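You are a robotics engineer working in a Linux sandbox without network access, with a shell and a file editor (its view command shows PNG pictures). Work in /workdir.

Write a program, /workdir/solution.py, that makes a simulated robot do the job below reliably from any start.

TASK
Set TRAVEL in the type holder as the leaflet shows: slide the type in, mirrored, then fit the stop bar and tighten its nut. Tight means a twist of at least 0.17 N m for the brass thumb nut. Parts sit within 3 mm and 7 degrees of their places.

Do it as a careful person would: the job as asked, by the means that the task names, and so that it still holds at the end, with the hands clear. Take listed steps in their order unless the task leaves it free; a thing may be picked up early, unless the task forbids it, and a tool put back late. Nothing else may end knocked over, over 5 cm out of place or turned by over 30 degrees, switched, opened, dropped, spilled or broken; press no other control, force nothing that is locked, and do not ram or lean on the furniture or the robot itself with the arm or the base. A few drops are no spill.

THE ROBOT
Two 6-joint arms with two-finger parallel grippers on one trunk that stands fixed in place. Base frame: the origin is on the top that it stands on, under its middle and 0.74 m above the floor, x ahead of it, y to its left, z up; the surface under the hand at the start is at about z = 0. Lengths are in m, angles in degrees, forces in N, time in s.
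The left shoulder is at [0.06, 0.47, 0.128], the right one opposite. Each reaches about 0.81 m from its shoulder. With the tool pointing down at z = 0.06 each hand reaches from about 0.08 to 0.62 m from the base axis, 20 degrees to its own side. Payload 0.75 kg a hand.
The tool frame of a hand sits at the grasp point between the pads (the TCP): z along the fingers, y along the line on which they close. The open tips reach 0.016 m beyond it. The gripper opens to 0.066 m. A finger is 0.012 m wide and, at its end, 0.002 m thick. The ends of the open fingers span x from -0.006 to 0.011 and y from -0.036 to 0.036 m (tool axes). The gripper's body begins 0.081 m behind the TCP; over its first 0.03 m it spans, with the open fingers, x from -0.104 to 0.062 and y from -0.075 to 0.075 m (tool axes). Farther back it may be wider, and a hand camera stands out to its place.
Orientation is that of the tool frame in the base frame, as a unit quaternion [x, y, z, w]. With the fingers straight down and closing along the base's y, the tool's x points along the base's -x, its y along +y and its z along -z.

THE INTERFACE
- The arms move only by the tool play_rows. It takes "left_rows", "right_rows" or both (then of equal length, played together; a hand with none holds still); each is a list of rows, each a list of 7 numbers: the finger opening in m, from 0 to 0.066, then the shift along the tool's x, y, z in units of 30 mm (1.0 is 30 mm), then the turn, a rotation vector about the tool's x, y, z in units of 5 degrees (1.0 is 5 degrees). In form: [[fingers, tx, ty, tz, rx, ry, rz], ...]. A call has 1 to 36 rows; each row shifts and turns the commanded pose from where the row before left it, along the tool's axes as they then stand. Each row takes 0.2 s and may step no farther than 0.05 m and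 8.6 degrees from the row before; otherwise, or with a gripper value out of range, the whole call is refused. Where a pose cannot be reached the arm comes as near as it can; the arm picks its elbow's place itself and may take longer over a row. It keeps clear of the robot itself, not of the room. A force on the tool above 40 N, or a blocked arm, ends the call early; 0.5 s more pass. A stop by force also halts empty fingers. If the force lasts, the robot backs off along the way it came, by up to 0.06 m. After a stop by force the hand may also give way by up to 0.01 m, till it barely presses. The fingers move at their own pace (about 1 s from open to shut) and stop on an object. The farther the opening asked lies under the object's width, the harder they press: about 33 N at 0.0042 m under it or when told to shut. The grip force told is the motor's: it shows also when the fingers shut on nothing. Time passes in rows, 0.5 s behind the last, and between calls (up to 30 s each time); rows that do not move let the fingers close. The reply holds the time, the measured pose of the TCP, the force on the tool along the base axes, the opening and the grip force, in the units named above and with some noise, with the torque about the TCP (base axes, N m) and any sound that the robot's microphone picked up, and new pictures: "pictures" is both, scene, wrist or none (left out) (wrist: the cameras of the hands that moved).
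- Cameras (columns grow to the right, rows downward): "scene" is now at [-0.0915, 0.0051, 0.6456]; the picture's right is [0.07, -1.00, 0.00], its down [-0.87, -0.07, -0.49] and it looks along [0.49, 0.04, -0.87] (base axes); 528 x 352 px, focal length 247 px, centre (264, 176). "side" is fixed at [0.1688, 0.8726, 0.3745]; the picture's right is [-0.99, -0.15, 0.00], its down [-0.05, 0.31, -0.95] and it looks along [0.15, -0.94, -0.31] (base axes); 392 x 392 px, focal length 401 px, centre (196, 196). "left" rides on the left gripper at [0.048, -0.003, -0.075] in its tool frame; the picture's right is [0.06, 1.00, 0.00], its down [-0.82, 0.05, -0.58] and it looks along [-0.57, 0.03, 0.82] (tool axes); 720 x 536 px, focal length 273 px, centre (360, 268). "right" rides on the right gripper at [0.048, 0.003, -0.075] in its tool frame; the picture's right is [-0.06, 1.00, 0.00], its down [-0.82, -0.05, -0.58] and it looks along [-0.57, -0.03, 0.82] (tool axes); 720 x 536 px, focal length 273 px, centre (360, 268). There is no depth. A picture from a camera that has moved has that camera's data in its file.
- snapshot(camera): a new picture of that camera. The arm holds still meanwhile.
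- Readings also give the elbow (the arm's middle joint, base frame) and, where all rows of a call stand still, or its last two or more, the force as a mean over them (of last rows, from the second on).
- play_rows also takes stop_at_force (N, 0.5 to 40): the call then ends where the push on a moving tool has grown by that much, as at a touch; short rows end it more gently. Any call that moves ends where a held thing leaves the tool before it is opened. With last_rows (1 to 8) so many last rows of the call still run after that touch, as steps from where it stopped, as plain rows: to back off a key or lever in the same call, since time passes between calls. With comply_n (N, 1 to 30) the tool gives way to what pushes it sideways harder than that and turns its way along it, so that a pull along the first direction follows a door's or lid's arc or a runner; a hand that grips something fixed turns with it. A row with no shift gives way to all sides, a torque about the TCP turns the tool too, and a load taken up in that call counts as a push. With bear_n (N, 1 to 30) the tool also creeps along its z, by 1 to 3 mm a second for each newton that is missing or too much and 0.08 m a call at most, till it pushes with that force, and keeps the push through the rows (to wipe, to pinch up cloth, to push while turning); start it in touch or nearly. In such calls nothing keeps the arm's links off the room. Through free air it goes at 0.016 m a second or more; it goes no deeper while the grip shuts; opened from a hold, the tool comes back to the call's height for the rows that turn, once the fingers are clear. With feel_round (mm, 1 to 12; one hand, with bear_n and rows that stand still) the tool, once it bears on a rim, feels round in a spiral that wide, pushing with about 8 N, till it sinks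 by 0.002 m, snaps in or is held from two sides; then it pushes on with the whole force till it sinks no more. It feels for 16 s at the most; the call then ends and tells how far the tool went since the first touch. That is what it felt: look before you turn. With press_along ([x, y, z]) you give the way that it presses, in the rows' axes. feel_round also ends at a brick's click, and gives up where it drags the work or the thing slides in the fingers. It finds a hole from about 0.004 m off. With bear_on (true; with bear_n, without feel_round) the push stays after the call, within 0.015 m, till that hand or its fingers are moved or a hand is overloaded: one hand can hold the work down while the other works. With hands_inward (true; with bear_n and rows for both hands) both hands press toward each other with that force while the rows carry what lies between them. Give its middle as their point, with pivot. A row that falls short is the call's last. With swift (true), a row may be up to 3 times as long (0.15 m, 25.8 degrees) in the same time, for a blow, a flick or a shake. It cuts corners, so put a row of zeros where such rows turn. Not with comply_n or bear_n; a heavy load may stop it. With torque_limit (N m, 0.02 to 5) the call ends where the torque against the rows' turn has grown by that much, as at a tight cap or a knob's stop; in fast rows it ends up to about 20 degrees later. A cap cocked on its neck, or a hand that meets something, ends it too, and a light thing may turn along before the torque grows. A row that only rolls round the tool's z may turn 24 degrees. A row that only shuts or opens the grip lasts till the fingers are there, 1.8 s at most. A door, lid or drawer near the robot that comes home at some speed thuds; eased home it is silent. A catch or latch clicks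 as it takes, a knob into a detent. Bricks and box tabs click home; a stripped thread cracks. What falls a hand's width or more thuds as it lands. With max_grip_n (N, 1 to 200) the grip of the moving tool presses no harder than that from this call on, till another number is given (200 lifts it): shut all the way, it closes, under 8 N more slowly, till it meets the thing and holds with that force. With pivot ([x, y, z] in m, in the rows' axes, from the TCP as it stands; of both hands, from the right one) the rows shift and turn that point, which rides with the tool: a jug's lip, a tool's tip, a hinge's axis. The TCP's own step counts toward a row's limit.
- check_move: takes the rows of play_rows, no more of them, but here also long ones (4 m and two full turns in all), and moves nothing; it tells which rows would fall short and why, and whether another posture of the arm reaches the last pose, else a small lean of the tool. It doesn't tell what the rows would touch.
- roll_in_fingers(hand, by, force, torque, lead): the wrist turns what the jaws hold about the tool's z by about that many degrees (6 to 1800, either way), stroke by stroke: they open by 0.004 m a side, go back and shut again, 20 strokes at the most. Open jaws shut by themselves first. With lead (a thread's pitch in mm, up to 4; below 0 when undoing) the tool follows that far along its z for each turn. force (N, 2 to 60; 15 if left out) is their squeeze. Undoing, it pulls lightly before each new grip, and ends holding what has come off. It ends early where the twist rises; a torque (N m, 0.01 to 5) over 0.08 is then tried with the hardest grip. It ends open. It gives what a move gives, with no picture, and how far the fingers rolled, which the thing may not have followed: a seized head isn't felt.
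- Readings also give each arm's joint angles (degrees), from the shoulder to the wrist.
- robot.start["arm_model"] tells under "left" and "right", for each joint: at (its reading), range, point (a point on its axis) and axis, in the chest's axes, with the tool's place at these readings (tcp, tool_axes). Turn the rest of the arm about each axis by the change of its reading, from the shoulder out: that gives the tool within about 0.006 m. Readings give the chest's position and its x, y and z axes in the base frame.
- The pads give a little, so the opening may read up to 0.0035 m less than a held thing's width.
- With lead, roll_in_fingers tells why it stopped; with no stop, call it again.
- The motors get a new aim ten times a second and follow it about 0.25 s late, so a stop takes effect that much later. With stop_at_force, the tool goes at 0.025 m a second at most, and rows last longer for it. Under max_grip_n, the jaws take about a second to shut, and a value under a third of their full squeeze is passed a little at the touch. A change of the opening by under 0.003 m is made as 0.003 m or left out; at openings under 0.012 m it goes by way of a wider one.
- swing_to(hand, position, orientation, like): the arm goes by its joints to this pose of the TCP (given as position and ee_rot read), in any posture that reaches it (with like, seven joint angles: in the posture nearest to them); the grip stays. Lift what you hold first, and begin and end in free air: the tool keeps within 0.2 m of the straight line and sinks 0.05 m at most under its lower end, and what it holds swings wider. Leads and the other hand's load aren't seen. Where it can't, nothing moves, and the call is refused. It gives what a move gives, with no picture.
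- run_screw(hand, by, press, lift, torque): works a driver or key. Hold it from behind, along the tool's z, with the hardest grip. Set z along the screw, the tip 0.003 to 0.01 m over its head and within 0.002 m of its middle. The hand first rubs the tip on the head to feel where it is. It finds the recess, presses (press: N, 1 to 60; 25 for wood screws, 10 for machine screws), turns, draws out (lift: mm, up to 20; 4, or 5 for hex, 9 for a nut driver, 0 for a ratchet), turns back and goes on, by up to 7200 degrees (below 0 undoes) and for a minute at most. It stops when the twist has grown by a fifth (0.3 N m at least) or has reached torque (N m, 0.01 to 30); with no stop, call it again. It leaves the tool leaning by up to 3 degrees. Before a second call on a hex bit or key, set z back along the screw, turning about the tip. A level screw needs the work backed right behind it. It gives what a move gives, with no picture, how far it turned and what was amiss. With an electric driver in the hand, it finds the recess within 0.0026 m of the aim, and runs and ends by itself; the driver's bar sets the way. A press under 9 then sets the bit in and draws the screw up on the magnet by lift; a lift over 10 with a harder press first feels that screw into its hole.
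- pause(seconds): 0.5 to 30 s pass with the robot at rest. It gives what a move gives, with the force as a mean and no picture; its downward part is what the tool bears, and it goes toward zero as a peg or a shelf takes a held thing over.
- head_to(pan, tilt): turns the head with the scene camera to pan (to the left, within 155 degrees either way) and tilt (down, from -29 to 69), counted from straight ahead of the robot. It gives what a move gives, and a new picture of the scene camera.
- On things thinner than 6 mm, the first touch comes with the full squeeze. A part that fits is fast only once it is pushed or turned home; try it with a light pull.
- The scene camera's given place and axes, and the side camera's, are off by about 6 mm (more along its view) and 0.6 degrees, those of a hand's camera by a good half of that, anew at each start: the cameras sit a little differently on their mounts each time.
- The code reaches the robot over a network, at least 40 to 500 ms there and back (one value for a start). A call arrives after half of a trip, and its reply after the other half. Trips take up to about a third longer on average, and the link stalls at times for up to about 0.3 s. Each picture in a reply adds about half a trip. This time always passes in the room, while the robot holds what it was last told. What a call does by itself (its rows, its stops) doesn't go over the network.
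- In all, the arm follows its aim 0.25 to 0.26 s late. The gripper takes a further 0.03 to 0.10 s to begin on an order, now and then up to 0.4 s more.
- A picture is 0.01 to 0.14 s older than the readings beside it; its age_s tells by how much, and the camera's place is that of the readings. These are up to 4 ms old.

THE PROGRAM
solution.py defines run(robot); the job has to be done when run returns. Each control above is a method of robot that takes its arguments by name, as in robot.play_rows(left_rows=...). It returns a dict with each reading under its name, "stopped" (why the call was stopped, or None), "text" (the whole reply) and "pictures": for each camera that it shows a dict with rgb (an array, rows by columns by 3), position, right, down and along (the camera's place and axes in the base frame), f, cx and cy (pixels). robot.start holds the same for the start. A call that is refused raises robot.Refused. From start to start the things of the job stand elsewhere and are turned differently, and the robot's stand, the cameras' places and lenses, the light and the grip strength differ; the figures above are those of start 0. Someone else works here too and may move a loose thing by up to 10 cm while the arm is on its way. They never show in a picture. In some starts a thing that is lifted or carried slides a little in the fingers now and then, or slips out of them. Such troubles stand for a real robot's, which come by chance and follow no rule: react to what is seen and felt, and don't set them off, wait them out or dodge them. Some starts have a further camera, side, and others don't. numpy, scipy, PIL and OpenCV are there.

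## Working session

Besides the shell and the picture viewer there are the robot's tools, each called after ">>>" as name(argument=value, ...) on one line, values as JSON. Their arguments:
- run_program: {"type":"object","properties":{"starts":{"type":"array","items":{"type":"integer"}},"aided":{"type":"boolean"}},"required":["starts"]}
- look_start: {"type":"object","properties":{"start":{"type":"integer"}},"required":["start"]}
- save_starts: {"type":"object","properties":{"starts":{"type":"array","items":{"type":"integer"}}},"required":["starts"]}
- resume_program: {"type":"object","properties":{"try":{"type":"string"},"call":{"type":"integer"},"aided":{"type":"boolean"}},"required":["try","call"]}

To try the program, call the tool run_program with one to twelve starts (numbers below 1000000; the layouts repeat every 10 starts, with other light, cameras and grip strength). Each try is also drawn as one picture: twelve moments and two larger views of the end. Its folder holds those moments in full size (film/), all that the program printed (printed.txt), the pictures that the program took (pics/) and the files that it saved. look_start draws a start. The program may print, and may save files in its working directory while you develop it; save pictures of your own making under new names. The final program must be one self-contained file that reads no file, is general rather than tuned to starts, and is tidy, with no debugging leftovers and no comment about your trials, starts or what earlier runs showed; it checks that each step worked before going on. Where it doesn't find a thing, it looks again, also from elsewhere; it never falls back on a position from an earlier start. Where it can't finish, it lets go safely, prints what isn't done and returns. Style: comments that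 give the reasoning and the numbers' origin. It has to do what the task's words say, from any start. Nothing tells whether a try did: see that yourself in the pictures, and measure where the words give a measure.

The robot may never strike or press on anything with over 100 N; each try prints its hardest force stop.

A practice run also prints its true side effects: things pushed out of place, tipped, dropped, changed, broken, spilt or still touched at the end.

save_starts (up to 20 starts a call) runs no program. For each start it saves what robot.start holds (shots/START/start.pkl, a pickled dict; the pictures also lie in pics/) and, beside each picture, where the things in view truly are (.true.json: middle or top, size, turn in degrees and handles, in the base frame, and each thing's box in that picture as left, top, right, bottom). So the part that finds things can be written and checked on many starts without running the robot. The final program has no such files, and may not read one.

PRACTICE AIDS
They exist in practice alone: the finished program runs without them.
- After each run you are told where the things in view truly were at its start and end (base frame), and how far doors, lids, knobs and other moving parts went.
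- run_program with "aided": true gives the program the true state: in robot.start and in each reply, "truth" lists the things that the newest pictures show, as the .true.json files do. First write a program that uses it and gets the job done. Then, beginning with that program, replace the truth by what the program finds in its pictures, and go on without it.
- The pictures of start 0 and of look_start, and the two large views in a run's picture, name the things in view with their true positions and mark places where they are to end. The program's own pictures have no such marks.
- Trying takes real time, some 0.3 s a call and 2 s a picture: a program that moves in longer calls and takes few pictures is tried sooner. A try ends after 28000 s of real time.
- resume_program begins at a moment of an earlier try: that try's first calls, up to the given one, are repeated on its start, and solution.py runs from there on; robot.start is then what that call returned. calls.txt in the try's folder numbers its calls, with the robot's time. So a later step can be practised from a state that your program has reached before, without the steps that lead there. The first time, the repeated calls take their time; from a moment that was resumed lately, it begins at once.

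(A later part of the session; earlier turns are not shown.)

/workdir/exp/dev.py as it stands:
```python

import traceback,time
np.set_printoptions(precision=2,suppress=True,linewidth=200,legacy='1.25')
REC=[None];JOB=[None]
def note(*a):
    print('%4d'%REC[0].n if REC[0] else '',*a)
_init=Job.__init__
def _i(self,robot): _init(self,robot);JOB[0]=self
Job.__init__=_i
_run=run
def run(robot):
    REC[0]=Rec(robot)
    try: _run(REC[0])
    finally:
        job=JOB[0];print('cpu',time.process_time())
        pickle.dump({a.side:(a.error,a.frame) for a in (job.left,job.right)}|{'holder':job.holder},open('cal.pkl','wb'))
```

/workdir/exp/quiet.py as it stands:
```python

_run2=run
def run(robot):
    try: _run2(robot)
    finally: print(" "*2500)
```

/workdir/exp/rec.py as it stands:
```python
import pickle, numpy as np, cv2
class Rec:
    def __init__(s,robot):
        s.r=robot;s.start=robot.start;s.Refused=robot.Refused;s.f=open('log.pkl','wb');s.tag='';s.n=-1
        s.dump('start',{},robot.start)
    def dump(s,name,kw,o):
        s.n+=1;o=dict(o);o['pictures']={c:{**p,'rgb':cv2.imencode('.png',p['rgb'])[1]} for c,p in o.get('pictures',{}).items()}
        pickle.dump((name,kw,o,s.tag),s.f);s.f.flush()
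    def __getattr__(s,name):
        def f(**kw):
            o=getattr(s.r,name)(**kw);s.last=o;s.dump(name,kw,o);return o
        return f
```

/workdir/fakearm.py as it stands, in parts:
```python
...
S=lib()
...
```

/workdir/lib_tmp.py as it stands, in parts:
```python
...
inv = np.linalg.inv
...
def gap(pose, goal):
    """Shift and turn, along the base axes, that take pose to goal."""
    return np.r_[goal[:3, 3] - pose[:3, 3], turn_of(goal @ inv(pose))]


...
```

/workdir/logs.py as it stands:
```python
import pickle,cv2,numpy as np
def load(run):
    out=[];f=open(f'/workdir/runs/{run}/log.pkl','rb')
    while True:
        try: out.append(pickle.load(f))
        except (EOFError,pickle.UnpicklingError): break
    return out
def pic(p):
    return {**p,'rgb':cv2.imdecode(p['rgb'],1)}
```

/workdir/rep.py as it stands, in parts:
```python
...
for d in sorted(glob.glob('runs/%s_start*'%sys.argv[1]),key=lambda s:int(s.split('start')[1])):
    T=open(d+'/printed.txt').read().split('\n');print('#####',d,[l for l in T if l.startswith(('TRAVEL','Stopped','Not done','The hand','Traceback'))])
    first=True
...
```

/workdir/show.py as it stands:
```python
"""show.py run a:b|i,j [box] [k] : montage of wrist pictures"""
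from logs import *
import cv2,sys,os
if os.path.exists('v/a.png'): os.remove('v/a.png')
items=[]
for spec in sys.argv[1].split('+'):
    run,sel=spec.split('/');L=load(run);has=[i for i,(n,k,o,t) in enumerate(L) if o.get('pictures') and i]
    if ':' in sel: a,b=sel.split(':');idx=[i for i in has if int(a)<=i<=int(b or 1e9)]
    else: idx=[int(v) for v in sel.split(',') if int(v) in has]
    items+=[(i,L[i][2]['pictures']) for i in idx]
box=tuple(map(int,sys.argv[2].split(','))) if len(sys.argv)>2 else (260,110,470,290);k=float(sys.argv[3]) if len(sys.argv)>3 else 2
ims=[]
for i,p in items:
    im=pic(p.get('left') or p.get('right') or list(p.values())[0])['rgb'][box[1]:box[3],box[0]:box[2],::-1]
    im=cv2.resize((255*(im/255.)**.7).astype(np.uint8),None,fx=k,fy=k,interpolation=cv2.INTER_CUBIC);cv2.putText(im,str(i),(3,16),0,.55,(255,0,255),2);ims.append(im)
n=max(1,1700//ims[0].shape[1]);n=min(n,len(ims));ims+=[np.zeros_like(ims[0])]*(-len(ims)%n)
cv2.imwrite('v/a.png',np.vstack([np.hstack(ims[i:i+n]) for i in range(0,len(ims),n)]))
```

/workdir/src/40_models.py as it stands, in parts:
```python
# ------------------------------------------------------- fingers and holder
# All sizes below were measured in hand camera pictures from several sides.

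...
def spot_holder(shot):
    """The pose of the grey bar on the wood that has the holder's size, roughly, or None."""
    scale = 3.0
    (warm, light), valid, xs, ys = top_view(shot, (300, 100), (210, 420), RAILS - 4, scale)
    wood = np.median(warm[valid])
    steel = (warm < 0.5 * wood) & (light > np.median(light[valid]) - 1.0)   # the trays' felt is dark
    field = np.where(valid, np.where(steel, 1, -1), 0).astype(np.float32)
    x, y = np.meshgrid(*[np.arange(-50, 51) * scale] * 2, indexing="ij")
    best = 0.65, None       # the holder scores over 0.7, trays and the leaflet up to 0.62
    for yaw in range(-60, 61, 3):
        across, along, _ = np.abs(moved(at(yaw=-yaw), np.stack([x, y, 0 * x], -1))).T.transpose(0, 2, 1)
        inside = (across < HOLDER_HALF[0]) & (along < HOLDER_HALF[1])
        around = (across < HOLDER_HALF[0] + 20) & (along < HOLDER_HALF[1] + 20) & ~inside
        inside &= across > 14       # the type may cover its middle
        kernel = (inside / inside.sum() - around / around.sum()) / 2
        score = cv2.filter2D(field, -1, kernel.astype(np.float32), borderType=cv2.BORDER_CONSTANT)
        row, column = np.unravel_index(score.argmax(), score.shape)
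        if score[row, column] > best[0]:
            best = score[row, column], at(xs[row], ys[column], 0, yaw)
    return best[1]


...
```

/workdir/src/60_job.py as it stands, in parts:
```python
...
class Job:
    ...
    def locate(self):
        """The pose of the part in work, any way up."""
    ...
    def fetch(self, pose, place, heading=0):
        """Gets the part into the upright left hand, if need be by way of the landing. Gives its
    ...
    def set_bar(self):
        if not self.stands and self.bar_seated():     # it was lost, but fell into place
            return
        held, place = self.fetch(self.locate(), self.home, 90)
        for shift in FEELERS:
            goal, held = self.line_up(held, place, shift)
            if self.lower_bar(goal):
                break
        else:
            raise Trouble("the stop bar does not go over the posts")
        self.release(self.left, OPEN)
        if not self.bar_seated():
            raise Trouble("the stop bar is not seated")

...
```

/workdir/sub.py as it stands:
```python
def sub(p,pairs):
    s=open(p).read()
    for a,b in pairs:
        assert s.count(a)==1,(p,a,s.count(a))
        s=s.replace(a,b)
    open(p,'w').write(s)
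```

```bash
cd /workdir && python - <<'E'
from sub import sub
sub('src/40_models.py',[
('''    best = 0.65, None       # the holder scores over 0.7, trays and the leaflet up to 0.62''',
 '''    best = 0.65, None       # a perfect match gives 1; a tray or the leaflet gives up to about 0.6'''),
('''# All sizes below were measured in hand camera pictures from several sides.''',
 '''# All sizes from here on are measured in hand camera pictures from several sides.''')])
sub('src/60_job.py',[
('''self.fetch(self.locate(), self.home, 90)''','''self.fetch(self.locate(), self.home, -90)'''),
])
E
./build.sh exp/rec.py exp/dev.py exp/quiet.py
```

```text
1684 solution.py
```

>>> run_program(starts=[102,104,105,106,107,109])

```text
start 102: the program ran to its end; ended at 1309 s after 639 calls; force stops 0; side effects: none; picture: runs/032_start102/film.png
truly, at the start (base frame, m): brass diamond ornament middle [0.274, 0.44, 0.014], turned -97.0 degrees; brass l letter middle [0.297, -0.011, 0.014], turned -103.0 degrees; brass e letter middle [0.269, 0.39, 0.014], turned -97.0 degrees; brass v letter middle [0.209, 0.447, 0.014], turned -97.0 degrees; brass a letter middle [0.242, 0.002, 0.014], turned -103.0 degrees; brass r letter middle [0.334, 0.383, 0.014], turned -97.0 degrees; brass t letter middle [0.34, 0.432, 0.014], turned -97.0 degrees; brass diamond ornament middle [0.352, -0.023, 0.014], turned -103.0 degrees; blank type spacer middle [0.231, -0.047, 0.014], turned -103.0 degrees; black stop bar middle [0.406, -0.062, 0.009], turned -13.0 degrees; brass thumb nut middle [0.344, -0.073, 0.012], turned 167.0 degrees; terrazzo candle base middle [0.33, -0.445, 0.064], turned -90.0 degrees; candle holder leaflet middle [0.605, -0.445, 0.133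], turned -90.0 degrees; green saucer bead middle [0.446, -0.625, 0.016], turned -90.0 degrees; green type tray middle [0.29, 0.413, 0.004], turned -97.0 degrees; brass k letter middle [0.203, 0.398, 0.014], turned -97.0 degrees
truly, at the end (base frame, m): brass diamond ornament middle [0.33, 0.167, 0.024], turned -90.0 degrees; brass l letter middle [0.33, 0.271, 0.024], turned -90.0 degrees; brass e letter middle [0.33, 0.256, 0.024], turned -90.0 degrees; brass v letter middle [0.33, 0.238, 0.024], turned -90.0 degrees; brass a letter middle [0.33, 0.219, 0.024], turned -90.0 degrees; brass r letter middle [0.33, 0.2, 0.024], turned -90.0 degrees; brass t letter middle [0.33, 0.182, 0.024], turned -90.0 degrees; brass diamond ornament middle [0.33, 0.286, 0.024], turned -90.0 degrees; blank type spacer middle [0.33, 0.153, 0.024], turned -90.0 degrees; black stop bar middle [0.33, 0.139, 0.027], turned -90.0 degrees; brass thumb nut middle [0.349, 0.139, 0.039], turned -98.0 degrees; green type tray middle [0.29, 0.413, 0.004], turned -97.0 degrees; brass k letter middle [0.203, 0.398, 0.014], turned -97.0 degrees; wooden ball bead middle [0.302, -0.265, 0.023], turned -90.0 degrees; pink saucer bead middle [0.23, -0.265, 0.016], turned -90.0 degrees; teal drum bead middle [0.302, -0.193, 0.02], turned -90.0 degrees

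start 104: the program ran to its end; ended at 1249 s after 619 calls; force stops 0; side effects: none; picture: runs/032_start104/film.png
truly, at the start (base frame, m): brass diamond ornament middle [0.321, 0.386, 0.014], turned -84.0 degrees; brass l letter middle [0.301, -0.08, 0.014], turned -88.0 degrees; brass e letter middle [0.327, 0.336, 0.014], turned -84.0 degrees; brass v letter middle [0.256, 0.379, 0.014], turned -84.0 degrees; brass a letter middle [0.245, -0.082, 0.014], turned -88.0 degrees; brass r letter middle [0.392, 0.343, 0.014], turned -84.0 degrees; brass t letter middle [0.387, 0.393, 0.014], turned -84.0 degrees; brass diamond ornament middle [0.357, -0.078, 0.014], turned -88.0 degrees; blank type spacer middle [0.247, -0.132, 0.014], turned -88.0 degrees; black stop bar middle [0.42, -0.101, 0.009], turned 2.0 degrees; brass thumb nut middle [0.363, -0.128, 0.012], turned -178.0 degrees; brass p letter middle [0.303, -0.13, 0.014], turned -88.0 degrees; blue type tray middle [0.331, -0.104, 0.004], turned -88.0 degrees; steel type holder middle [0.33, 0.132, 0.02], turned -90.0 degrees; green type tray middle [0.343, 0.363, 0.004], turned -84.0 degrees; brass k letter middle [0.261, 0.33, 0.014], turned -84.0 degrees
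truly, at the end (base frame, m): brass diamond ornament middle [0.33, 0.117, 0.024], turned -90.0 degrees; brass l letter middle [0.33, 0.222, 0.024], turned -90.0 degrees; brass e letter middle [0.33, 0.206, 0.024], turned -90.0 degrees; brass v letter middle [0.33, 0.189, 0.024], turned -90.0 degrees; brass a letter middle [0.33, 0.17, 0.024], turned -90.0 degrees; brass r letter middle [0.329, 0.151, 0.024], turned -90.0 degrees; brass t letter middle [0.329, 0.133, 0.024], turned -90.0 degrees; brass diamond ornament middle [0.33, 0.236, 0.024], turned -90.0 degrees; blank type spacer middle [0.33, 0.104, 0.024], turned -90.0 degrees; black stop bar middle [0.329, 0.09, 0.027], turned -89.0 degrees; brass thumb nut middle [0.349, 0.089, 0.039], turned -74.0 degrees; brass k letter middle [0.261, 0.33, 0.014], turned -84.0 degrees; green type tray middle [0.343, 0.363, 0.004], turned -84.0 degrees; pink saucer bead middle [0.23, -0.243, 0.016], turned -90.0 degrees; pink saucer bead middle [0.23, -0.315, 0.016], turned -90.0 degrees; teal drum bead middle [0.302, -0.243, 0.02], turned -90.0 degrees

start 105: the program ran to its end; ended at 1825 s after 700 calls; force stops 0; side effects: none; picture: runs/032_start105/film.png
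truly, at the start (base frame, m): brass diamond ornament middle [0.305, 0.394, 0.014], turned -108.0 degrees; brass l letter middle [0.218, -0.062, 0.014], turned -87.0 degrees; brass e letter middle [0.289, 0.347, 0.014], turned -108.0 degrees; brass v letter middle [0.242, 0.414, 0.014], turned -108.0 degrees; brass a letter middle [0.162, -0.065, 0.014], turned -87.0 degrees; brass r letter middle [0.352, 0.326, 0.014], turned -108.0 degrees; brass t letter middle [0.367, 0.374, 0.014], turned -108.0 degrees; brass diamond ornament middle [0.274, -0.06, 0.014], turned -87.0 degrees; blank type spacer middle [0.164, -0.115, 0.014], turned -87.0 degrees; black stop bar middle [0.337, -0.082, 0.009], turned 3.0 degrees; brass thumb nut middle [0.28, -0.109, 0.012], turned -177.0 degrees; terrazzo candle base middle [0.33, -0.495, 0.064], turned -90.0 degrees; candle holder leaflet middle [0.605, -0.495, 0.133], turned -90.0 degrees; teal drum bead middle [0.374, -0.315, 0.02], turned -90.0 degrees; purple drum bead middle [0.446, -0.315, 0.02], turned -90.0 degrees; green type tray middle [0.315, 0.364, 0.004], turned -108.0 degrees
truly, at the end (base frame, m): brass diamond ornament middle [0.33, 0.117, 0.024], turned -90.0 degrees; brass l letter middle [0.33, 0.222, 0.024], turned -90.0 degrees; brass e letter middle [0.33, 0.206, 0.024], turned -90.0 degrees; brass v letter middle [0.33, 0.189, 0.024], turned -90.0 degrees; brass a letter middle [0.329, 0.169, 0.024], turned -90.0 degrees; brass r letter middle [0.33, 0.15, 0.024], turned -90.0 degrees; brass t letter middle [0.329, 0.133, 0.024], turned -90.0 degrees; brass diamond ornament middle [0.33, 0.236, 0.024], turned -90.0 degrees; blank type spacer middle [0.33, 0.104, 0.024], turned -90.0 degrees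; black stop bar middle [0.33, 0.089, 0.027], turned -90.0 degrees; brass thumb nut middle [0.348, 0.089, 0.039], turned 123.0 degrees; brass k letter middle [0.226, 0.367, 0.014], turned -108.0 degrees; green type tray middle [0.315, 0.364, 0.004], turned -108.0 degrees; pink saucer bead middle [0.23, -0.243, 0.016], turned -90.0 degrees; teal drum bead middle [0.302, -0.243, 0.02], turned -90.0 degrees; pink saucer bead middle [0.23, -0.315, 0.016], turned -90.0 degrees

start 106: the program ran to its end; ended at 1182 s after 549 calls; force stops 0; side effects: none; picture: runs/032_start106/film.png
truly, at the start (base frame, m): brass diamond ornament middle [0.285, 0.419, 0.014], turned -80.0 degrees; brass l letter middle [0.211, -0.037, 0.014], turned -71.0 degrees; brass e letter middle [0.294, 0.37, 0.014], turned -80.0 degrees; brass v letter middle [0.22, 0.408, 0.014], turned -80.0 degrees; brass a letter middle [0.159, -0.056, 0.014], turned -71.0 degrees; brass r letter middle [0.358, 0.382, 0.014], turned -80.0 degrees; brass t letter middle [0.349, 0.431, 0.014], turned -80.0 degrees; brass diamond ornament middle [0.264, -0.019, 0.014], turned -71.0 degrees; blank type spacer middle [0.175, -0.103, 0.014], turned -71.0 degrees; black stop bar middle [0.331, -0.022, 0.009], turned 19.0 degrees; brass thumb nut middle [0.285, -0.065, 0.012], turned -161.0 degrees; blue type tray middle [0.247, -0.051, 0.004], turned -71.0 degrees; brass p letter middle [0.228, -0.084, 0.014], turned -71.0 degrees; teal drum bead middle [0.302, -0.193, 0.02], turned -90.0 degrees; pink saucer bead middle [0.23, -0.193, 0.016], turned -90.0 degrees; wooden ball bead middle [0.374, -0.193, 0.023], turned -90.0 degrees
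truly, at the end (base frame, m): brass diamond ornament middle [0.329, 0.168, 0.024], turned -91.0 degrees; brass l letter middle [0.329, 0.272, 0.024], turned -90.0 degrees; brass e letter middle [0.329, 0.257, 0.024], turned -90.0 degrees; brass v letter middle [0.329, 0.239, 0.024], turned -90.0 degrees; brass a letter middle [0.329, 0.22, 0.024], turned -91.0 degrees; brass r letter middle [0.329, 0.201, 0.024], turned -91.0 degrees; brass t letter middle [0.328, 0.183, 0.024], turned -91.0 degrees; brass diamond ornament middle [0.33, 0.287, 0.024], turned -90.0 degrees; blank type spacer middle [0.329, 0.154, 0.024], turned -90.0 degrees; black stop bar middle [0.328, 0.14, 0.027], turned -90.0 degrees; brass thumb nut middle [0.347, 0.14, 0.039], turned -65.0 degrees; green type tray middle [0.308, 0.398, 0.004], turned -80.0 degrees; brass k letter middle [0.229, 0.358, 0.014], turned -80.0 degrees; pink saucer bead middle [0.23, -0.265, 0.016], turned -90.0 degrees; wooden ball bead middle [0.302, -0.265, 0.023], turned -90.0 degrees; pink saucer bead middle [0.23, -0.193, 0.016], turned -90.0 degrees

start 107: the program ran to its end; ended at 1170 s after 648 calls; force stops 0; side effects: none; picture: runs/032_start107/film.png
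truly, at the start (base frame, m): brass diamond ornament middle [0.261, 0.401, 0.014], turned -103.0 degrees; brass l letter middle [0.264, -0.064, 0.014], turned -86.0 degrees; brass e letter middle [0.25, 0.352, 0.014], turned -103.0 degrees; brass v letter middle [0.197, 0.416, 0.014], turned -103.0 degrees; brass a letter middle [0.208, -0.067, 0.014], turned -86.0 degrees; brass r letter middle [0.314, 0.338, 0.014], turned -103.0 degrees; brass t letter middle [0.325, 0.386, 0.014], turned -103.0 degrees; brass diamond ornament middle [0.32, -0.06, 0.014], turned -86.0 degrees; blank type spacer middle [0.211, -0.117, 0.014], turned -86.0 degrees; black stop bar middle [0.383, -0.081, 0.009], turned 4.0 degrees; brass thumb nut middle [0.327, -0.11, 0.012], turned -176.0 degrees; terrazzo candle base middle [0.33, -0.495, 0.064], turned -90.0 degrees; candle holder leaflet middle [0.605, -0.495, 0.133], turned -90.0 degrees; teal drum bead middle [0.374, -0.315, 0.02], turned -90.0 degrees; purple drum bead middle [0.446, -0.315, 0.02], turned -90.0 degrees; wooden ball bead middle [0.302, -0.315, 0.023], turned -90.0 degrees
truly, at the end (base frame, m): brass diamond ornament middle [0.33, 0.117, 0.024], turned -90.0 degrees; brass l letter middle [0.33, 0.222, 0.024], turned -90.0 degrees; brass e letter middle [0.33, 0.207, 0.024], turned -90.0 degrees; brass v letter middle [0.33, 0.189, 0.024], turned -90.0 degrees; brass a letter middle [0.33, 0.169, 0.024], turned -90.0 degrees; brass r letter middle [0.33, 0.15, 0.024], turned -90.0 degrees; brass t letter middle [0.33, 0.133, 0.024], turned -90.0 degrees; brass diamond ornament middle [0.33, 0.237, 0.024], turned -90.0 degrees; blank type spacer middle [0.33, 0.104, 0.024], turned -90.0 degrees; black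 stop bar middle [0.33, 0.089, 0.027], turned -90.0 degrees; brass thumb nut middle [0.349, 0.089, 0.039], turned -64.0 degrees; green type tray middle [0.274, 0.373, 0.004], turned -103.0 degrees; brass k letter middle [0.186, 0.367, 0.014], turned -103.0 degrees; pink saucer bead middle [0.23, -0.243, 0.016], turned -90.0 degrees; teal drum bead middle [0.302, -0.243, 0.02], turned -90.0 degrees; wooden ball bead middle [0.302, -0.315, 0.023], turned -90.0 degrees

start 109: the program ran to its end; ended at 1498 s after 663 calls; force stops 0; side effects: none; picture: runs/032_start109/film.png
truly, at the start (base frame, m): brass diamond ornament middle [0.296, 0.447, 0.014], turned -107.0 degrees; brass l letter middle [0.289, -0.033, 0.014], turned -83.0 degrees; brass e letter middle [0.281, 0.4, 0.014], turned -107.0 degrees; brass v letter middle [0.233, 0.467, 0.014], turned -107.0 degrees; brass a letter middle [0.233, -0.041, 0.014], turned -83.0 degrees; brass r letter middle [0.344, 0.38, 0.014], turned -107.0 degrees; brass t letter middle [0.359, 0.427, 0.014], turned -107.0 degrees; brass diamond ornament middle [0.344, -0.026, 0.014], turned -83.0 degrees; blank type spacer middle [0.24, -0.09, 0.014], turned -83.0 degrees; black stop bar middle [0.409, -0.043, 0.009], turned 7.0 degrees; brass thumb nut middle [0.355, -0.075, 0.012], turned -173.0 degrees; terrazzo candle base middle [0.33, -0.445, 0.064], turned -90.0 degrees; candle holder leaflet middle [0.605, -0.445, 0.133], turned -90.0 degrees; green saucer bead middle [0.446, -0.625, 0.016], turned -90.0 degrees; brass k letter middle [0.218, 0.419, 0.014], turned -107.0 degrees; green type tray middle [0.307, 0.418, 0.004], turned -107.0 degrees
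truly, at the end (base frame, m): brass diamond ornament middle [0.33, 0.168, 0.024], turned -90.0 degrees; brass l letter middle [0.33, 0.273, 0.024], turned -90.0 degrees; brass e letter middle [0.33, 0.257, 0.024], turned -90.0 degrees; brass v letter middle [0.33, 0.24, 0.024], turned -90.0 degrees; brass a letter middle [0.329, 0.22, 0.024], turned -90.0 degrees; brass r letter middle [0.33, 0.201, 0.024], turned -90.0 degrees; brass t letter middle [0.33, 0.184, 0.024], turned -90.0 degrees; brass diamond ornament middle [0.33, 0.287, 0.024], turned -90.0 degrees; blank type spacer middle [0.33, 0.155, 0.024], turned -90.0 degrees; black stop bar middle [0.33, 0.141, 0.027], turned -90.0 degrees; brass thumb nut middle [0.349, 0.14, 0.039], turned -65.0 degrees; brass k letter middle [0.218, 0.419, 0.014], turned -107.0 degrees; green type tray middle [0.307, 0.418, 0.004], turned -107.0 degrees; pink saucer bead middle [0.23, -0.265, 0.016], turned -90.0 degrees; wooden ball bead middle [0.302, -0.265, 0.023], turned -90.0 degrees; pink saucer bead middle [0.23, -0.193, 0.016], turned -90.0 degrees
```

```bash
cd /workdir; python rep.py 032 | grep -v slide; grep -H "  miss\|  seated" runs/032*/printed.txt | sed 's/printed.txt//; s/runs.//'| cut -c1-120; grep -h "  bar " runs/032*/printed.txt | cut -c1-70;  grep -h "stroke\|seen" runs/032_start105/printed.txt | cut -c1-330
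```

```text
##### runs/032_start102 ['TRAVEL is set, the stop bar is on and its nut is tight.']
  31       track ornament [0. 0. 0.] [0. 0. 0.] 0
  31    TROUBLE the ornament is not where it should be left [342.11 -29.62  30.15] 26.1 time: 132.2
  37 found ornament [318.52 -47.35   3.96] 170
 439    nut down [-0.33 -0.04  1.2 ] [-0.4, -1.3, 5.6]
 441    nut pull 0.4107639631353237 -2.112113652948487 [1.6, -2.6, -11.5]
##### runs/032_start104 ['TRAVEL is set, the stop bar is on and its nut is tight.']
 198       track A [ 0.09 -3.99  0.16] [-1.74  0.42  0.42] 0.97
 325       track spacer [-0.07  0.79 -4.05] [-0.02  2.43  0.19] 0.93
 372    bar 34.0 [-1.55  1.04 -4.95] [-0.6, -0.4, 10.7]
 383    bar 34.0 [-1.39  0.79 -4.85] [-1.6, 2.8, 7.9]
 399    seated [ 0.18  0.29 -0.49] 0.66 1.0
 424    nut down [-0.06 -0.3   1.12] [0.7, -1.0, 7.6]
 426    nut pull 0.13218923208047073 -2.512596876686189 [-0.4, -0.1, -13.5]
##### runs/032_start105 ['TRAVEL is set, the stop bar is on and its nut is tight.']
 307       track spacer [ 2.21 -0.14 -3.66] [ 0.1  -1.4   0.05] 1.0
 333    TROUBLE the right arm was stopped: stopped in row 7 (right hand): the held thing left the tool right [336.85 -86.65  6
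 339    seated [0. 0. 0.] 0 0
 341 found stop bar [336.53 -88.38   2.24] 90
 350       track stop bar [-0.  0.  0.] [-0.  0.  0.] 0
 350    TROUBLE the stop bar is not where it should be right [336.38 -86.51  19.66] 25.7 time: 834.2
 357    seated [-0.05  0.89  0.63] 0.21 0.0
 359 found stop bar [311.69 -70.12   1.57] 90
 420    TROUBLE the right arm was stopped: stopped in row 7 (right hand): the held thing left the tool right [ 279.21 -113.46 
 526    nut down [-0.08 -0.32  1.67] [0.5, 0.7, 6.9]
 528    nut pull 0.35262368297313884 -2.658116231683252 [-0.2, -1.0, -12.4]
##### runs/032_start106 ['TRAVEL is set, the stop bar is on and its nut is tight.']
 226    TROUBLE the T is not where it was left [344.37 433.81  62.94] 34.8 time: 490.5
 230 found T [328.73 379.23   3.52] -25
 335    bar 34.0 [-0.19  0.92 -4.1 ] [-3.8, 2.7, 6.8]
 345    seated [ 0.13  0.06 -0.35] 0.67 1.0
 347       track thumb nut [ 0.87 -0.37 -2.94] [0.03 0.05 0.  ] 0.98
 363    nut down [-0.32  0.16  0.55] [0.6, 0.1, 2.0]
 365    nut pull 0.2092228962275513 -2.3687154223151197 [2.8, -5.0, -13.9]
##### runs/032_start107 ['TRAVEL is set, the stop bar is on and its nut is tight.']
 401    seated [-0.21 -0.39  0.4 ] 0.64 1.0
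 428    nut down [-0.12 -1.   -0.02] [-2.6, 2.6, 7.2]
 430    nut pull 1.5677335249368767 0.13109622083636197 [-0.9, 0.2, -14.3]
##### runs/032_start109 ['TRAVEL is set, the stop bar is on and its nut is tight.']
  68    TROUBLE the left arm was stopped: stopped in row 7 (left hand): the held thing left the tool left [301.29 -30.53  62.6
  74 found L [299.55 -28.82   4.54] 10
 260    TROUBLE the left arm was stopped: stopped in row 7 (left hand): the held thing left the tool left [359.45 321.42  60.2
 265 found T [363.57 388.05   4.23] -10
 363       track spacer [ 2.65  0.27 -3.9 ] [-0.24 -0.85  0.92] 1.0
 422    bar 34.0 [-0.24 -1.74 -4.65] [-2.8, 4.4, 8.0]
 477    nut down [0.21 0.64 1.27] [-0.3, 0.9, 5.7]
 479    nut pull 0.5209045765317981 -1.9958140461483964 [-0.3, -2.4, -13.8]
032_start102/: 401    seated [0.4  0.07 0.08] 0.86 1.0
032_start104/: 187       miss [-0.31 -3.14  7.9 ] [260.68 -73.04   8.27]
032_start104/: 399    seated [ 0.18  0.29 -0.49] 0.66 1.0
032_start105/: 339    seated [0. 0. 0.] 0 0
032_start105/: 357    seated [-0.05  0.89  0.63] 0.21 0.0
032_start105/: 412    seated [ 0.71 -0.33 -0.39] 0.87 1.0
032_start106/: 345    seated [ 0.13  0.06 -0.35] 0.67 1.0
032_start107/: 401    seated [-0.21 -0.39  0.4 ] 0.64 1.0
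032_start109/: 435    seated [ 0.85  0.51 -1.1 ] 0.75 1.0
 395    bar 34.0 [ 0.74 -0.17 -0.41] [-0.6, 0.0, 0.9]
 396    bar 24.0 [-0.16 -0.   -0.91] [0.5, -0.9, 0.9]
 397    bar 20.5 [ 0.02 -0.13 -1.42] [0.6, -1.4, 7.2]
 372    bar 34.0 [-1.55  1.04 -4.95] [-0.6, -0.4, 10.7]
 383    bar 34.0 [-1.39  0.79 -4.85] [-1.6, 2.8, 7.9]
 393    bar 34.0 [0.61 0.68 0.13] [1.0, -1.5, 1.1]
 394    bar 24.0 [-0.01  0.44 -0.35] [0.9, 0.2, 1.0]
 395    bar 20.5 [ 0.02  0.75 -2.34] [-1.1, 2.2, 5.9]
 406    bar 34.0 [0.32 0.26 3.36] [0.6, -0.6, 1.4]
 407    bar 24.0 [-0.23 -0.21  1.16] [0.0, -0.9, 2.4]
 408    bar 20.5 [-0.14  0.01 -0.85] [-0.9, 0.0, 6.2]
 335    bar 34.0 [-0.19  0.92 -4.1 ] [-3.8, 2.7, 6.8]
 339    bar 34.0 [ 0.17 -0.07  0.03] [-0.3, 0.0, 0.8]
 340    bar 24.0 [-0.58 -0.11 -0.17] [0.7, 0.2, 1.2]
 341    bar 20.5 [-0.3  -0.07 -1.36] [0.7, -0.1, 4.9]
 395    bar 34.0 [-0.03 -0.16 -0.42] [-0.5, 0.3, 0.7]
 396    bar 24.0 [-0.26  0.06 -1.54] [0.7, 0.9, 0.9]
 397    bar 20.5 [-0.31  0.34 -1.04] [1.4, -0.5, 0.1]
 422    bar 34.0 [-0.24 -1.74 -4.65] [-2.8, 4.4, 8.0]
 429    bar 34.0 [-0.38  0.17  1.25] [0.2, -0.1, 1.2]
 430    bar 24.0 [-0.41 -0.38  1.08] [0.4, 0.4, 0.6]
 431    bar 20.5 [-0.45 -0.24 -0.46] [0.8, 0.5, 6.3]
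 532    seen 36.8
 540    stroke 37.0 255 0.02 0.05 22.9 [ 20.22 -42.21  42.42] [5 2 7]
 543    seen 36.0
 551    stroke 36.3 255 0.04 0.03 22.9 [ 19.58 -42.32  43.65] [-1  3  4]
 554    seen 35.4
 562    stroke 35.6 255 0.03 0.03 22.9 [ 20.45 -42.36  42.63] [4 3 0]
 566    seen 34.5
 574    stroke 34.9 255 0.06 0.0 22.9 [ 18.91 -42.44  41.74] [ 0  1 -2]
 585    seen 34.0
 593    stroke 34.2 255 0.03 0.03 22.9 [ 20.21 -42.48  41.25] [3 4 0]
 596    seen 33.1
 630    stroke 33.5 255 0.04 0.04 22.9 [ 20.19 -42.33  40.39] [-2  1  3  2  1  2  0  1  2  0  2  1  0  3  3  4  2  4  0  5  1  4  2  0  4  0  3  1  3]
 634    seen 32.9
 668    stroke 32.7 255 0.03 0.07 22.9 [ 19.92 -42.11  39.63] [-1  2  0  0  2  1  5  1  7  3  0  3  2  2  3  5  2  1  5  5  3  1  0  7  7  6  0  3  0]
 671    seen 31.6
 693    stroke 32.0 135 0.07 0.27 22.9 [ 18.74 -41.82  38.98] [ 1  0  4 -1  0 -4 -2 -2 -3  1  1  0  2 14 19 26 36]
```

```bash
cd /workdir && for s in 104 106 109 107; do echo $s; awk '/== stop bar/{f=1} /== thumb nut/{f=0} f' runs/032_start$s/printed.txt | grep -v "look\|width" | tail -n +3| cut -c1-110; done; grep -c "  bar 34" runs/0{19,2}*/printed.txt | sed 's/runs.//;s/.printed.txt//' | tr '\n' ' '
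```

```text
104
 353       holder [ 0.41 -0.68] -0.08 0.84 109
 353       track stop bar [0.14 0.4  0.21] [-0.4   0.04 -0.14] 0.98
 358    down [-0.51  0.14 -0.49]
 364       track stop bar [-0.12  0.27 -0.  ] [-0.   -0.04  0.03] 0.97
 369       holder [-0.13  0.09] 0.24 0.74 129
 369       track stop bar [1.16 1.16 0.89] [ 1.    0.98 -0.72] 0.92
 370       track stop bar [-0.04  0.05  0.09] [-0.12  0.01 -0.01] 0.92
 372    bar 34.0 [-1.55  1.04 -4.95] [-0.6, -0.4, 10.7]
 373       holder [-0.23 -0.59] -0.11 0.75 129
 373       track stop bar [0.01 0.1  0.1 ] [ 0.46  0.59 -0.38] 0.94
 374       track stop bar [-0.04 -0.02 -0.01] [-0.08 -0.17  0.12] 0.86
 382       settle 7 [-0.55  0.13 -0.73] [ 0.07 -0.03 -0.17]
 383    bar 34.0 [-1.39  0.79 -4.85] [-1.6, 2.8, 7.9]
 384       holder [-0.13  0.08] 0.09 0.73 125
 384       track stop bar [-0.02 -0.02 -0.03] [-0.02  0.45 -0.33] 0.94
 385       track stop bar [0.03 0.13 0.16] [ 0.2  -0.23  0.19] 0.88
 392       settle 7 [ 0.   -0.44  0.25] [-0.1   0.07  0.1 ]
 393    bar 34.0 [0.61 0.68 0.13] [1.0, -1.5, 1.1]
 394    bar 24.0 [-0.01  0.44 -0.35] [0.9, 0.2, 1.0]
 395    bar 20.5 [ 0.02  0.75 -2.34] [-1.1, 2.2, 5.9]
 399       holder [0.33 0.25] -0.09 0.75 158
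 399    seated [ 0.18  0.29 -0.49] 0.66 1.0
106
 325       holder [-0.31 -0.55] -0.16 0.72 126
 325       track stop bar [1.8  0.56 0.37] [ 0.74  1.15 -0.73] 0.93
 326       track stop bar [ 0.01 -0.06 -0.07] [-0.1   0.05 -0.02] 0.92
 334       settle 7 [ 1.   -0.27 -0.2 ] [-0.02 -0.25 -0.1 ]
 335    bar 34.0 [-0.19  0.92 -4.1 ] [-3.8, 2.7, 6.8]
 336       holder [-0.45  0.24] 0.12 0.73 126
 336       track stop bar [-0.01  0.04  0.05] [ 0.07 -0.25  0.16] 0.94
 337       track stop bar [ 0.07 -0.21 -0.26] [-0.34  0.11 -0.07] 0.92
 339    bar 34.0 [ 0.17 -0.07  0.03] [-0.3, 0.0, 0.8]
 340    bar 24.0 [-0.58 -0.11 -0.17] [0.7, 0.2, 1.2]
 341    bar 20.5 [-0.3  -0.07 -1.36] [0.7, -0.1, 4.9]
 345       holder [0.34 0.14] 0.04 0.76 169
 345    seated [ 0.13  0.06 -0.35] 0.67 1.0
109
 396       holder [-0.44  0.31] -0.12 0.75 95
 396       track stop bar [-0.06 -0.14 -1.27] [ 0.03  0.85 -0.18] 0.99
 400    down [-0.7  -0.74  0.22]
 406       track stop bar [ 0.02 -0.11  0.  ] [-0.01 -0.04 -0.03] 0.95
 412       holder [ 0.19 -0.13] 0.04 0.7 123
 412       track stop bar [-0.49  0.3   0.58] [ 0.82  0.6  -0.31] 0.91
 413       track stop bar [ 0.14 -0.23 -0.3 ] [-0.35 -0.92  0.56] 0.89
 421       settle 7 [-0.61 -1.38  2.06] [-0.27  0.04 -0.01]
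 422    bar 34.0 [-0.24 -1.74 -4.65] [-2.8, 4.4, 8.0]
 423       holder [ 0.07 -0.26] -0.08 0.71 125
 423       track stop bar [-0.21  0.11  0.17] [ 0.08  1.18 -0.72] 0.89
 424       track stop bar [ 0.15 -0.    0.01] [ 0.01 -0.8   0.47] 0.89
 429    bar 34.0 [-0.38  0.17  1.25] [0.2, -0.1, 1.2]
 430    bar 24.0 [-0.41 -0.38  1.08] [0.4, 0.4, 0.6]
 431    bar 20.5 [-0.45 -0.24 -0.46] [0.8, 0.5, 6.3]
 435       holder [-0.07  0.15] 0.08 0.8 172
 435    seated [ 0.85  0.51 -1.1 ] 0.75 1.0
107
 371       holder [ 0.08 -0.36] -0.01 0.76 93
 371       track stop bar [ 1.23  0.7  -1.13] [ 0.3  -0.37 -0.06] 0.93
 375    down [-0.47  1.24  0.5 ]
 381       track stop bar [-0.08  0.3   0.1 ] [-0.02 -0.   -0.03] 0.96
 385       holder [ 0.06 -0.12] -0.12 0.7 123
 385       track stop bar [-0.16 -0.21  0.39] [-0.11 -0.29  0.31] 0.82
 386       track stop bar [0.14 0.56 0.77] [ 1.02  0.59 -0.34] 0.85
 394       settle 7 [-0.38  0.02 -0.41] [0.06 0.1  0.15]
 395    bar 34.0 [-0.03 -0.16 -0.42] [-0.5, 0.3, 0.7]
 396    bar 24.0 [-0.26  0.06 -1.54] [0.7, 0.9, 0.9]
 397    bar 20.5 [-0.31  0.34 -1.04] [1.4, -0.5, 0.1]
 401       holder [ 0.07 -0.15] 0.07 0.79 168
 401    seated [-0.21 -0.39  0.4 ] 0.64 1.0
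019_start0:1 019_start1:1 019_start2:1 019_start4:0 020_start1:1 020_start4:1 020_start5:1 020_start6:1 020_start7:0 020_start9:1 021_start7:0 022_start21:2 022_start29:1 022_start30:1 022_start32:1 022_start33:0 022_start34:1 022_start35:1 022_start36:1 022_start38:0 022_start7:1 023_start38:0 024_start33:0 024_start5:0 025_start21:0 025_start29:0 025_start33:0 025_start34:0 026_start21:0 026_start34:0 027_start29:0 027_start34:0 028_start29:1 028_start34:1 029_start101:1 029_start30:1 029_start33:1 029_start38:1 
```

```bash
cd /workdir && python show.py 032_start104/360:393+032_start106/325:340+029_start101/350:358 230,20,500,330 1.2
```

```text
(no output)
```

View /workdir/v/a.png

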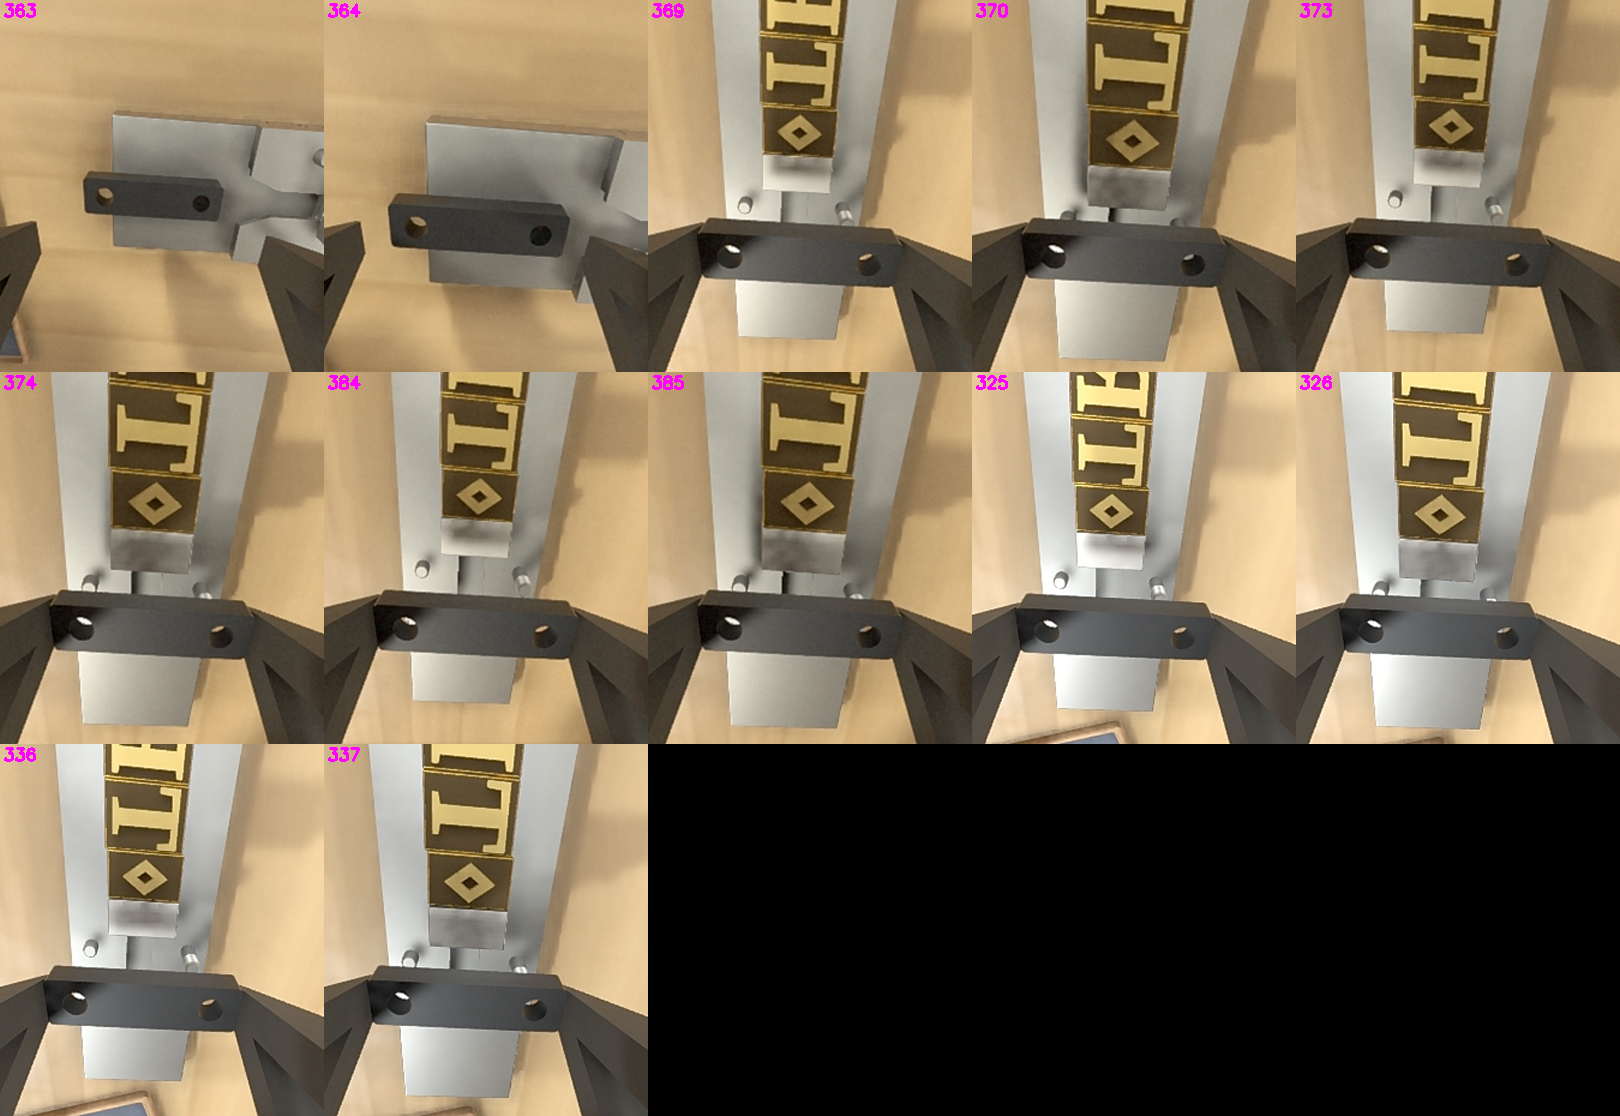

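```bash
cd /workdir && cat g5.py; grep -c "settle 7" runs/0{29,32}*/printed.txt | sed 's/runs.//;s/.printed.txt//' | tr '\n' ' '; echo; python g5.py 032_start109 411 430; python g5.py 032_start104 369 394
```

```text
from lag import *
D=lagdata(sys.argv[1],'left');a,b=map(int,sys.argv[2:4])
for d in D:
    if a<=d['i']<=b: print('%3d %2d'%(d['i'],d['n']),'lag',' '.join('%5.2f'%v for v in np.degrees(d['q']-d['aims'][-1])),'| dq',' '.join('%6.1f'%v for v in np.degrees(d['q']-d['q0'])),'| w %4.1f'%d['w'],d['f'])
029_start101:3 029_start30:7 029_start33:2 029_start38:6 032_start102:4 032_start104:4 032_start105:5 032_start106:2 032_start107:3 032_start109:5 
411  6 lag  0.05  1.38  0.71 -0.50 -0.03  0.06 | dq   -0.0   -3.1   -3.9   -0.2    7.2   -0.0 | w 53.6 [0.3, 0.3, -1.3]
412 21 lag  0.42  1.13 -0.22 -0.56  0.04  0.62 | dq   -3.9   -9.1   14.3   -0.5   -5.5  -93.1 | w 53.6 [2.4, -3.0, -0.5]
413  6 lag  0.39 -0.01 -0.39 -0.72  0.26  0.62 | dq   -0.2    0.9    2.4    0.5   -4.0   -0.1 | w 53.6 [0.1, -0.4, 0.6]
414  1 lag  0.36 -0.16  0.60 -0.68 -0.07  0.60 | dq   -0.3    0.3   -0.4    0.8    0.6   -1.3 | w 53.6 [-2.0, 3.3, -1.5]
415  1 lag  0.04 -0.20  0.46 -0.69  0.19  0.07 | dq   -0.0    0.0   -0.2   -0.0    0.1   -0.0 | w 53.6 [-2.5, 2.9, -0.1]
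416  1 lag -0.20 -0.23 -0.19 -0.50  0.07  0.03 | dq    0.1    0.1    0.2    0.3   -0.2   -0.1 | w 53.6 [1.4, -0.4, 0.6]
417  1 lag  0.08  0.46  0.71 -0.51 -0.10  0.28 | dq    0.0    0.0    0.1   -0.9    0.0    0.2 | w 53.6 [0.5, 0.8, -2.1]
418  2 lag  0.11  0.91  0.74 -0.78 -0.19  0.67 | dq    0.1   -0.2   -0.1    0.5   -0.2    0.0 | w 53.6 [0.7, -1.8, -1.6]
419  1 lag  0.27 -0.41  0.85 -0.55 -0.15  0.33 | dq   -0.1   -0.0    0.1    0.4    0.2   -0.5 | w 53.6 [-2.2, 2.8, -0.1]
420  1 lag -0.23 -0.15  0.58 -0.23 -0.05 -0.16 | dq    0.0    0.4   -0.3   -0.1    0.1    0.5 | w 53.6 [-2.2, 3.4, -0.8]
421  1 lag -0.06  1.17 -0.05 -0.63 -0.07  0.47 | dq   -0.1   -0.1    0.3   -0.3   -0.2   -0.1 | w 53.6 [2.5, -3.7, -0.3]
422  5 lag -0.35 -0.77 -0.24 -0.75  0.72 -0.11 | dq    0.0   -0.1    0.3   -0.0   -0.3   -0.2 | w 53.6 [-2.8, 4.4, 8.0]
423  3 lag -0.29  1.10  0.60 -0.56  0.13 -0.44 | dq    0.0   -1.4   -2.1    0.2    3.6    0.0 | w 53.6 [-0.5, 0.1, -1.7]
424  6 lag -0.27 -0.42  0.13 -0.33  0.07 -0.18 | dq    0.5    0.6    2.5   -1.1   -4.0    2.0 | w 53.6 [0.0, 0.7, 0.6]
425  2 lag  0.21 -0.31  0.73 -0.52 -0.00  0.71 | dq   -0.4    0.7   -0.5    0.9    0.3   -1.1 | w 53.6 [-2.5, 2.2, -0.8]
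426  1 lag -0.10  1.19  0.49 -0.40  0.15  0.46 | dq    0.2    0.1   -0.3   -0.0    0.1   -0.4 | w 53.6 [-0.2, 0.8, -2.5]
427  1 lag  0.36  0.97  0.18 -0.40 -0.32 -0.15 | dq   -0.1   -0.3    0.4   -0.0   -0.5    0.3 | w 53.6 [2.3, -2.9, -1.2]
428  1 lag  0.36 -0.43  0.78 -0.36 -0.18  0.07 | dq   -0.1    0.0   -0.1    0.0    0.3   -0.1 | w 53.6 [-2.3, 1.7, -0.7]
429  6 lag  0.11 -0.08 -0.23 -0.57  0.09  0.24 | dq    0.0    1.1    0.1   -0.2   -0.8    0.1 | w 53.6 [0.2, -0.1, 1.2]
430  7 lag  0.23 -0.17 -0.16 -0.44  0.06  0.31 | dq   -0.2    0.8    0.9    0.3   -1.6   -0.3 | w 53.6 [0.4, 0.4, 0.6]
369 22 lag  0.28  1.99 -1.12 -0.91  0.61  0.86 | dq   -3.4  -10.5   18.1   -1.0   -8.1  -93.0 | w 53.4 [2.2, -4.9, -0.7]
370  6 lag -0.52  0.49 -0.86 -0.75  0.50 -0.15 | dq    0.2    0.3    3.3    0.3   -4.9    0.7 | w 53.4 [0.9, -1.7, 0.2]
371  1 lag -0.54  0.44  0.04 -0.58  0.63 -0.36 | dq    0.0    0.2   -0.2   -0.0    0.0    0.0 | w 53.4 [-2.2, 2.6, 0.1]
372  6 lag -0.14  0.06 -1.24 -0.72  0.93 -0.03 | dq    0.0    0.2    0.2   -0.4   -0.9    0.5 | w 53.4 [-0.6, -0.4, 10.7]
373  3 lag -0.20  1.89 -0.15 -0.80  0.53  0.43 | dq   -0.0   -1.5   -2.2    0.2    4.3   -0.5 | w 53.4 [0.5, -0.5, -3.1]
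374  6 lag -0.63  0.42 -0.98 -0.60  0.54 -0.41 | dq    0.1    0.8    2.4   -0.3   -4.3    0.7 | w 53.4 [0.4, -0.1, 1.1]
375  2 lag -0.64  0.33 -0.81 -0.82  0.38  0.01 | dq   -0.0    0.2    0.2    0.1   -0.1   -0.0 | w 53.4 [0.6, -0.6, 0.8]
376  1 lag -0.48  0.47  0.11 -0.77  0.55  0.17 | dq    0.2    0.2   -0.1   -0.1    0.1    0.1 | w 53.4 [-1.7, 3.3, -1.1]
377  1 lag  0.29  1.89 -0.14 -0.85  0.67  0.09 | dq   -0.1   -0.0   -0.3    0.1    0.1    0.0 | w 53.4 [0.0, -0.2, -3.0]
378  1 lag  0.22  1.75 -0.91 -0.90  0.54  0.06 | dq   -0.1   -0.3    0.2   -0.2   -0.2   -0.0 | w 53.4 [2.6, -4.3, -1.4]
379  2 lag -0.59  0.23 -0.69 -0.89  0.20  0.03 | dq   -0.0   -0.0    0.3    0.2   -0.1   -0.1 | w 53.4 [0.5, 0.0, 1.3]
380  1 lag -0.62  0.36  0.06 -0.69  0.49  0.25 | dq    0.1    0.3   -0.2    0.2    0.4    0.1 | w 53.4 [-3.4, 3.5, -1.2]
381  1 lag -0.12  1.89 -0.45 -0.56  0.83  0.08 | dq    0.1   -0.0   -0.1   -0.1    0.0   -0.0 | w 53.4 [0.2, -1.9, -2.8]
382  1 lag  0.16  1.91 -0.93 -0.61  0.89  0.11 | dq   -0.1   -0.1   -0.1    0.1   -0.2   -0.0 | w 53.4 [2.8, -2.4, -1.6]
383  7 lag -0.50 -0.13 -1.06 -0.97  0.92 -0.06 | dq    0.2    0.1    0.5   -0.5   -1.1   -0.2 | w 53.4 [-1.6, 2.8, 7.9]
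384  3 lag  0.18  1.76  0.18 -0.93  0.25  0.22 | dq   -0.1   -1.6   -2.1    0.3    4.1    0.1 | w 53.4 [-0.4, -0.1, -2.9]
385  6 lag -0.43  0.62 -1.24 -0.87  1.02  0.04 | dq    0.3    1.5    1.5   -0.6   -2.9    1.0 | w 53.4 [0.6, -0.2, 0.4]
386  2 lag  0.31  1.81 -1.06 -1.17  0.58  0.82 | dq   -0.2   -0.3    0.8    0.3   -1.1   -0.4 | w 53.4 [2.6, -3.1, -0.9]
387  1 lag  0.08  1.17 -0.49 -0.86  0.57  0.54 | dq   -0.3    0.0   -0.1    0.5    0.5   -0.5 | w 53.4 [-0.8, 0.6, -1.4]
388  1 lag -0.68  1.15 -1.01 -0.58  0.67 -0.25 | dq    0.0    0.0    0.0   -0.0   -0.2    0.0 | w 53.4 [1.9, -0.5, -0.7]
389  1 lag -0.68  1.11 -0.96 -0.46  0.56  0.18 | dq    0.2   -0.0    0.1    0.0    0.0   -0.0 | w 53.4 [0.9, -0.5, -0.3]
390  1 lag -0.18  1.15 -0.27 -0.74  0.90  0.03 | dq    0.1    0.0   -0.4   -0.4    0.4    0.4 | w 53.4 [-2.1, 2.0, -1.9]
391  1 lag  0.21  1.90 -1.23 -0.99  0.88  0.57 | dq   -0.0    0.1    0.1    0.1   -0.2   -0.2 | w 53.4 [3.3, -4.1, -0.2]
392  1 lag -0.17  1.85 -1.01 -1.05  0.75  0.23 | dq    0.0   -0.1    0.4    0.0   -0.3   -0.0 | w 53.4 [2.8, -3.3, -0.1]
393  6 lag -0.24  0.28 -0.74 -0.63  0.34  0.09 | dq   -0.1    0.4    0.7    0.5   -1.5   -0.1 | w 53.4 [1.0, -1.5, 1.1]
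394  8 lag -0.58  0.31 -0.87 -0.60  0.47 -0.31 | dq    0.1    0.8    0.6   -0.3   -1.4   -0.0 | w 53.4 [0.9, 0.2, 1.0]
```

```bash
cd /workdir && python - <<'E'
import pickle,glob,numpy as np
from fakearm import S
o=[]
for f in sorted(glob.glob('runs/0[23]*/cal.pkl')):
    c=pickle.load(open(f,'rb'));H=c['holder']
    if H is None: continue
    g=S.gap(np.linalg.inv(c['right'][1])@H,H);o.append((round(float(np.hypot(*g[:2]))),round(float(np.degrees(g[5])),1)))
print(sorted(set(o)))
E
```

```text
[(4, -0.4), (5, -0.6), (5, -0.5), (5, -0.2), (6, -0.8), (7, -1.1), (7, -0.6), (7, -0.5), (8, -1.2), (9, 0.9), (10, 0.7), (10, 0.8), (10, 0.9), (10, 1.4), (10, 1.6), (10, 1.8), (11, -0.1), (11, 0.1), (11, 0.8), (11, 0.9), (11, 1.0), (11, 2.0), (12, -1.4), (12, -1.2), (12, -0.1), (12, 1.6), (12, 1.7), (12, 1.9), (13, -1.7), (13, -1.6), (13, -1.4), (13, -1.2), (14, -1.7), (14, -1.2), (16, -2.1), (17, -2.2), (38, -5.8)]
```

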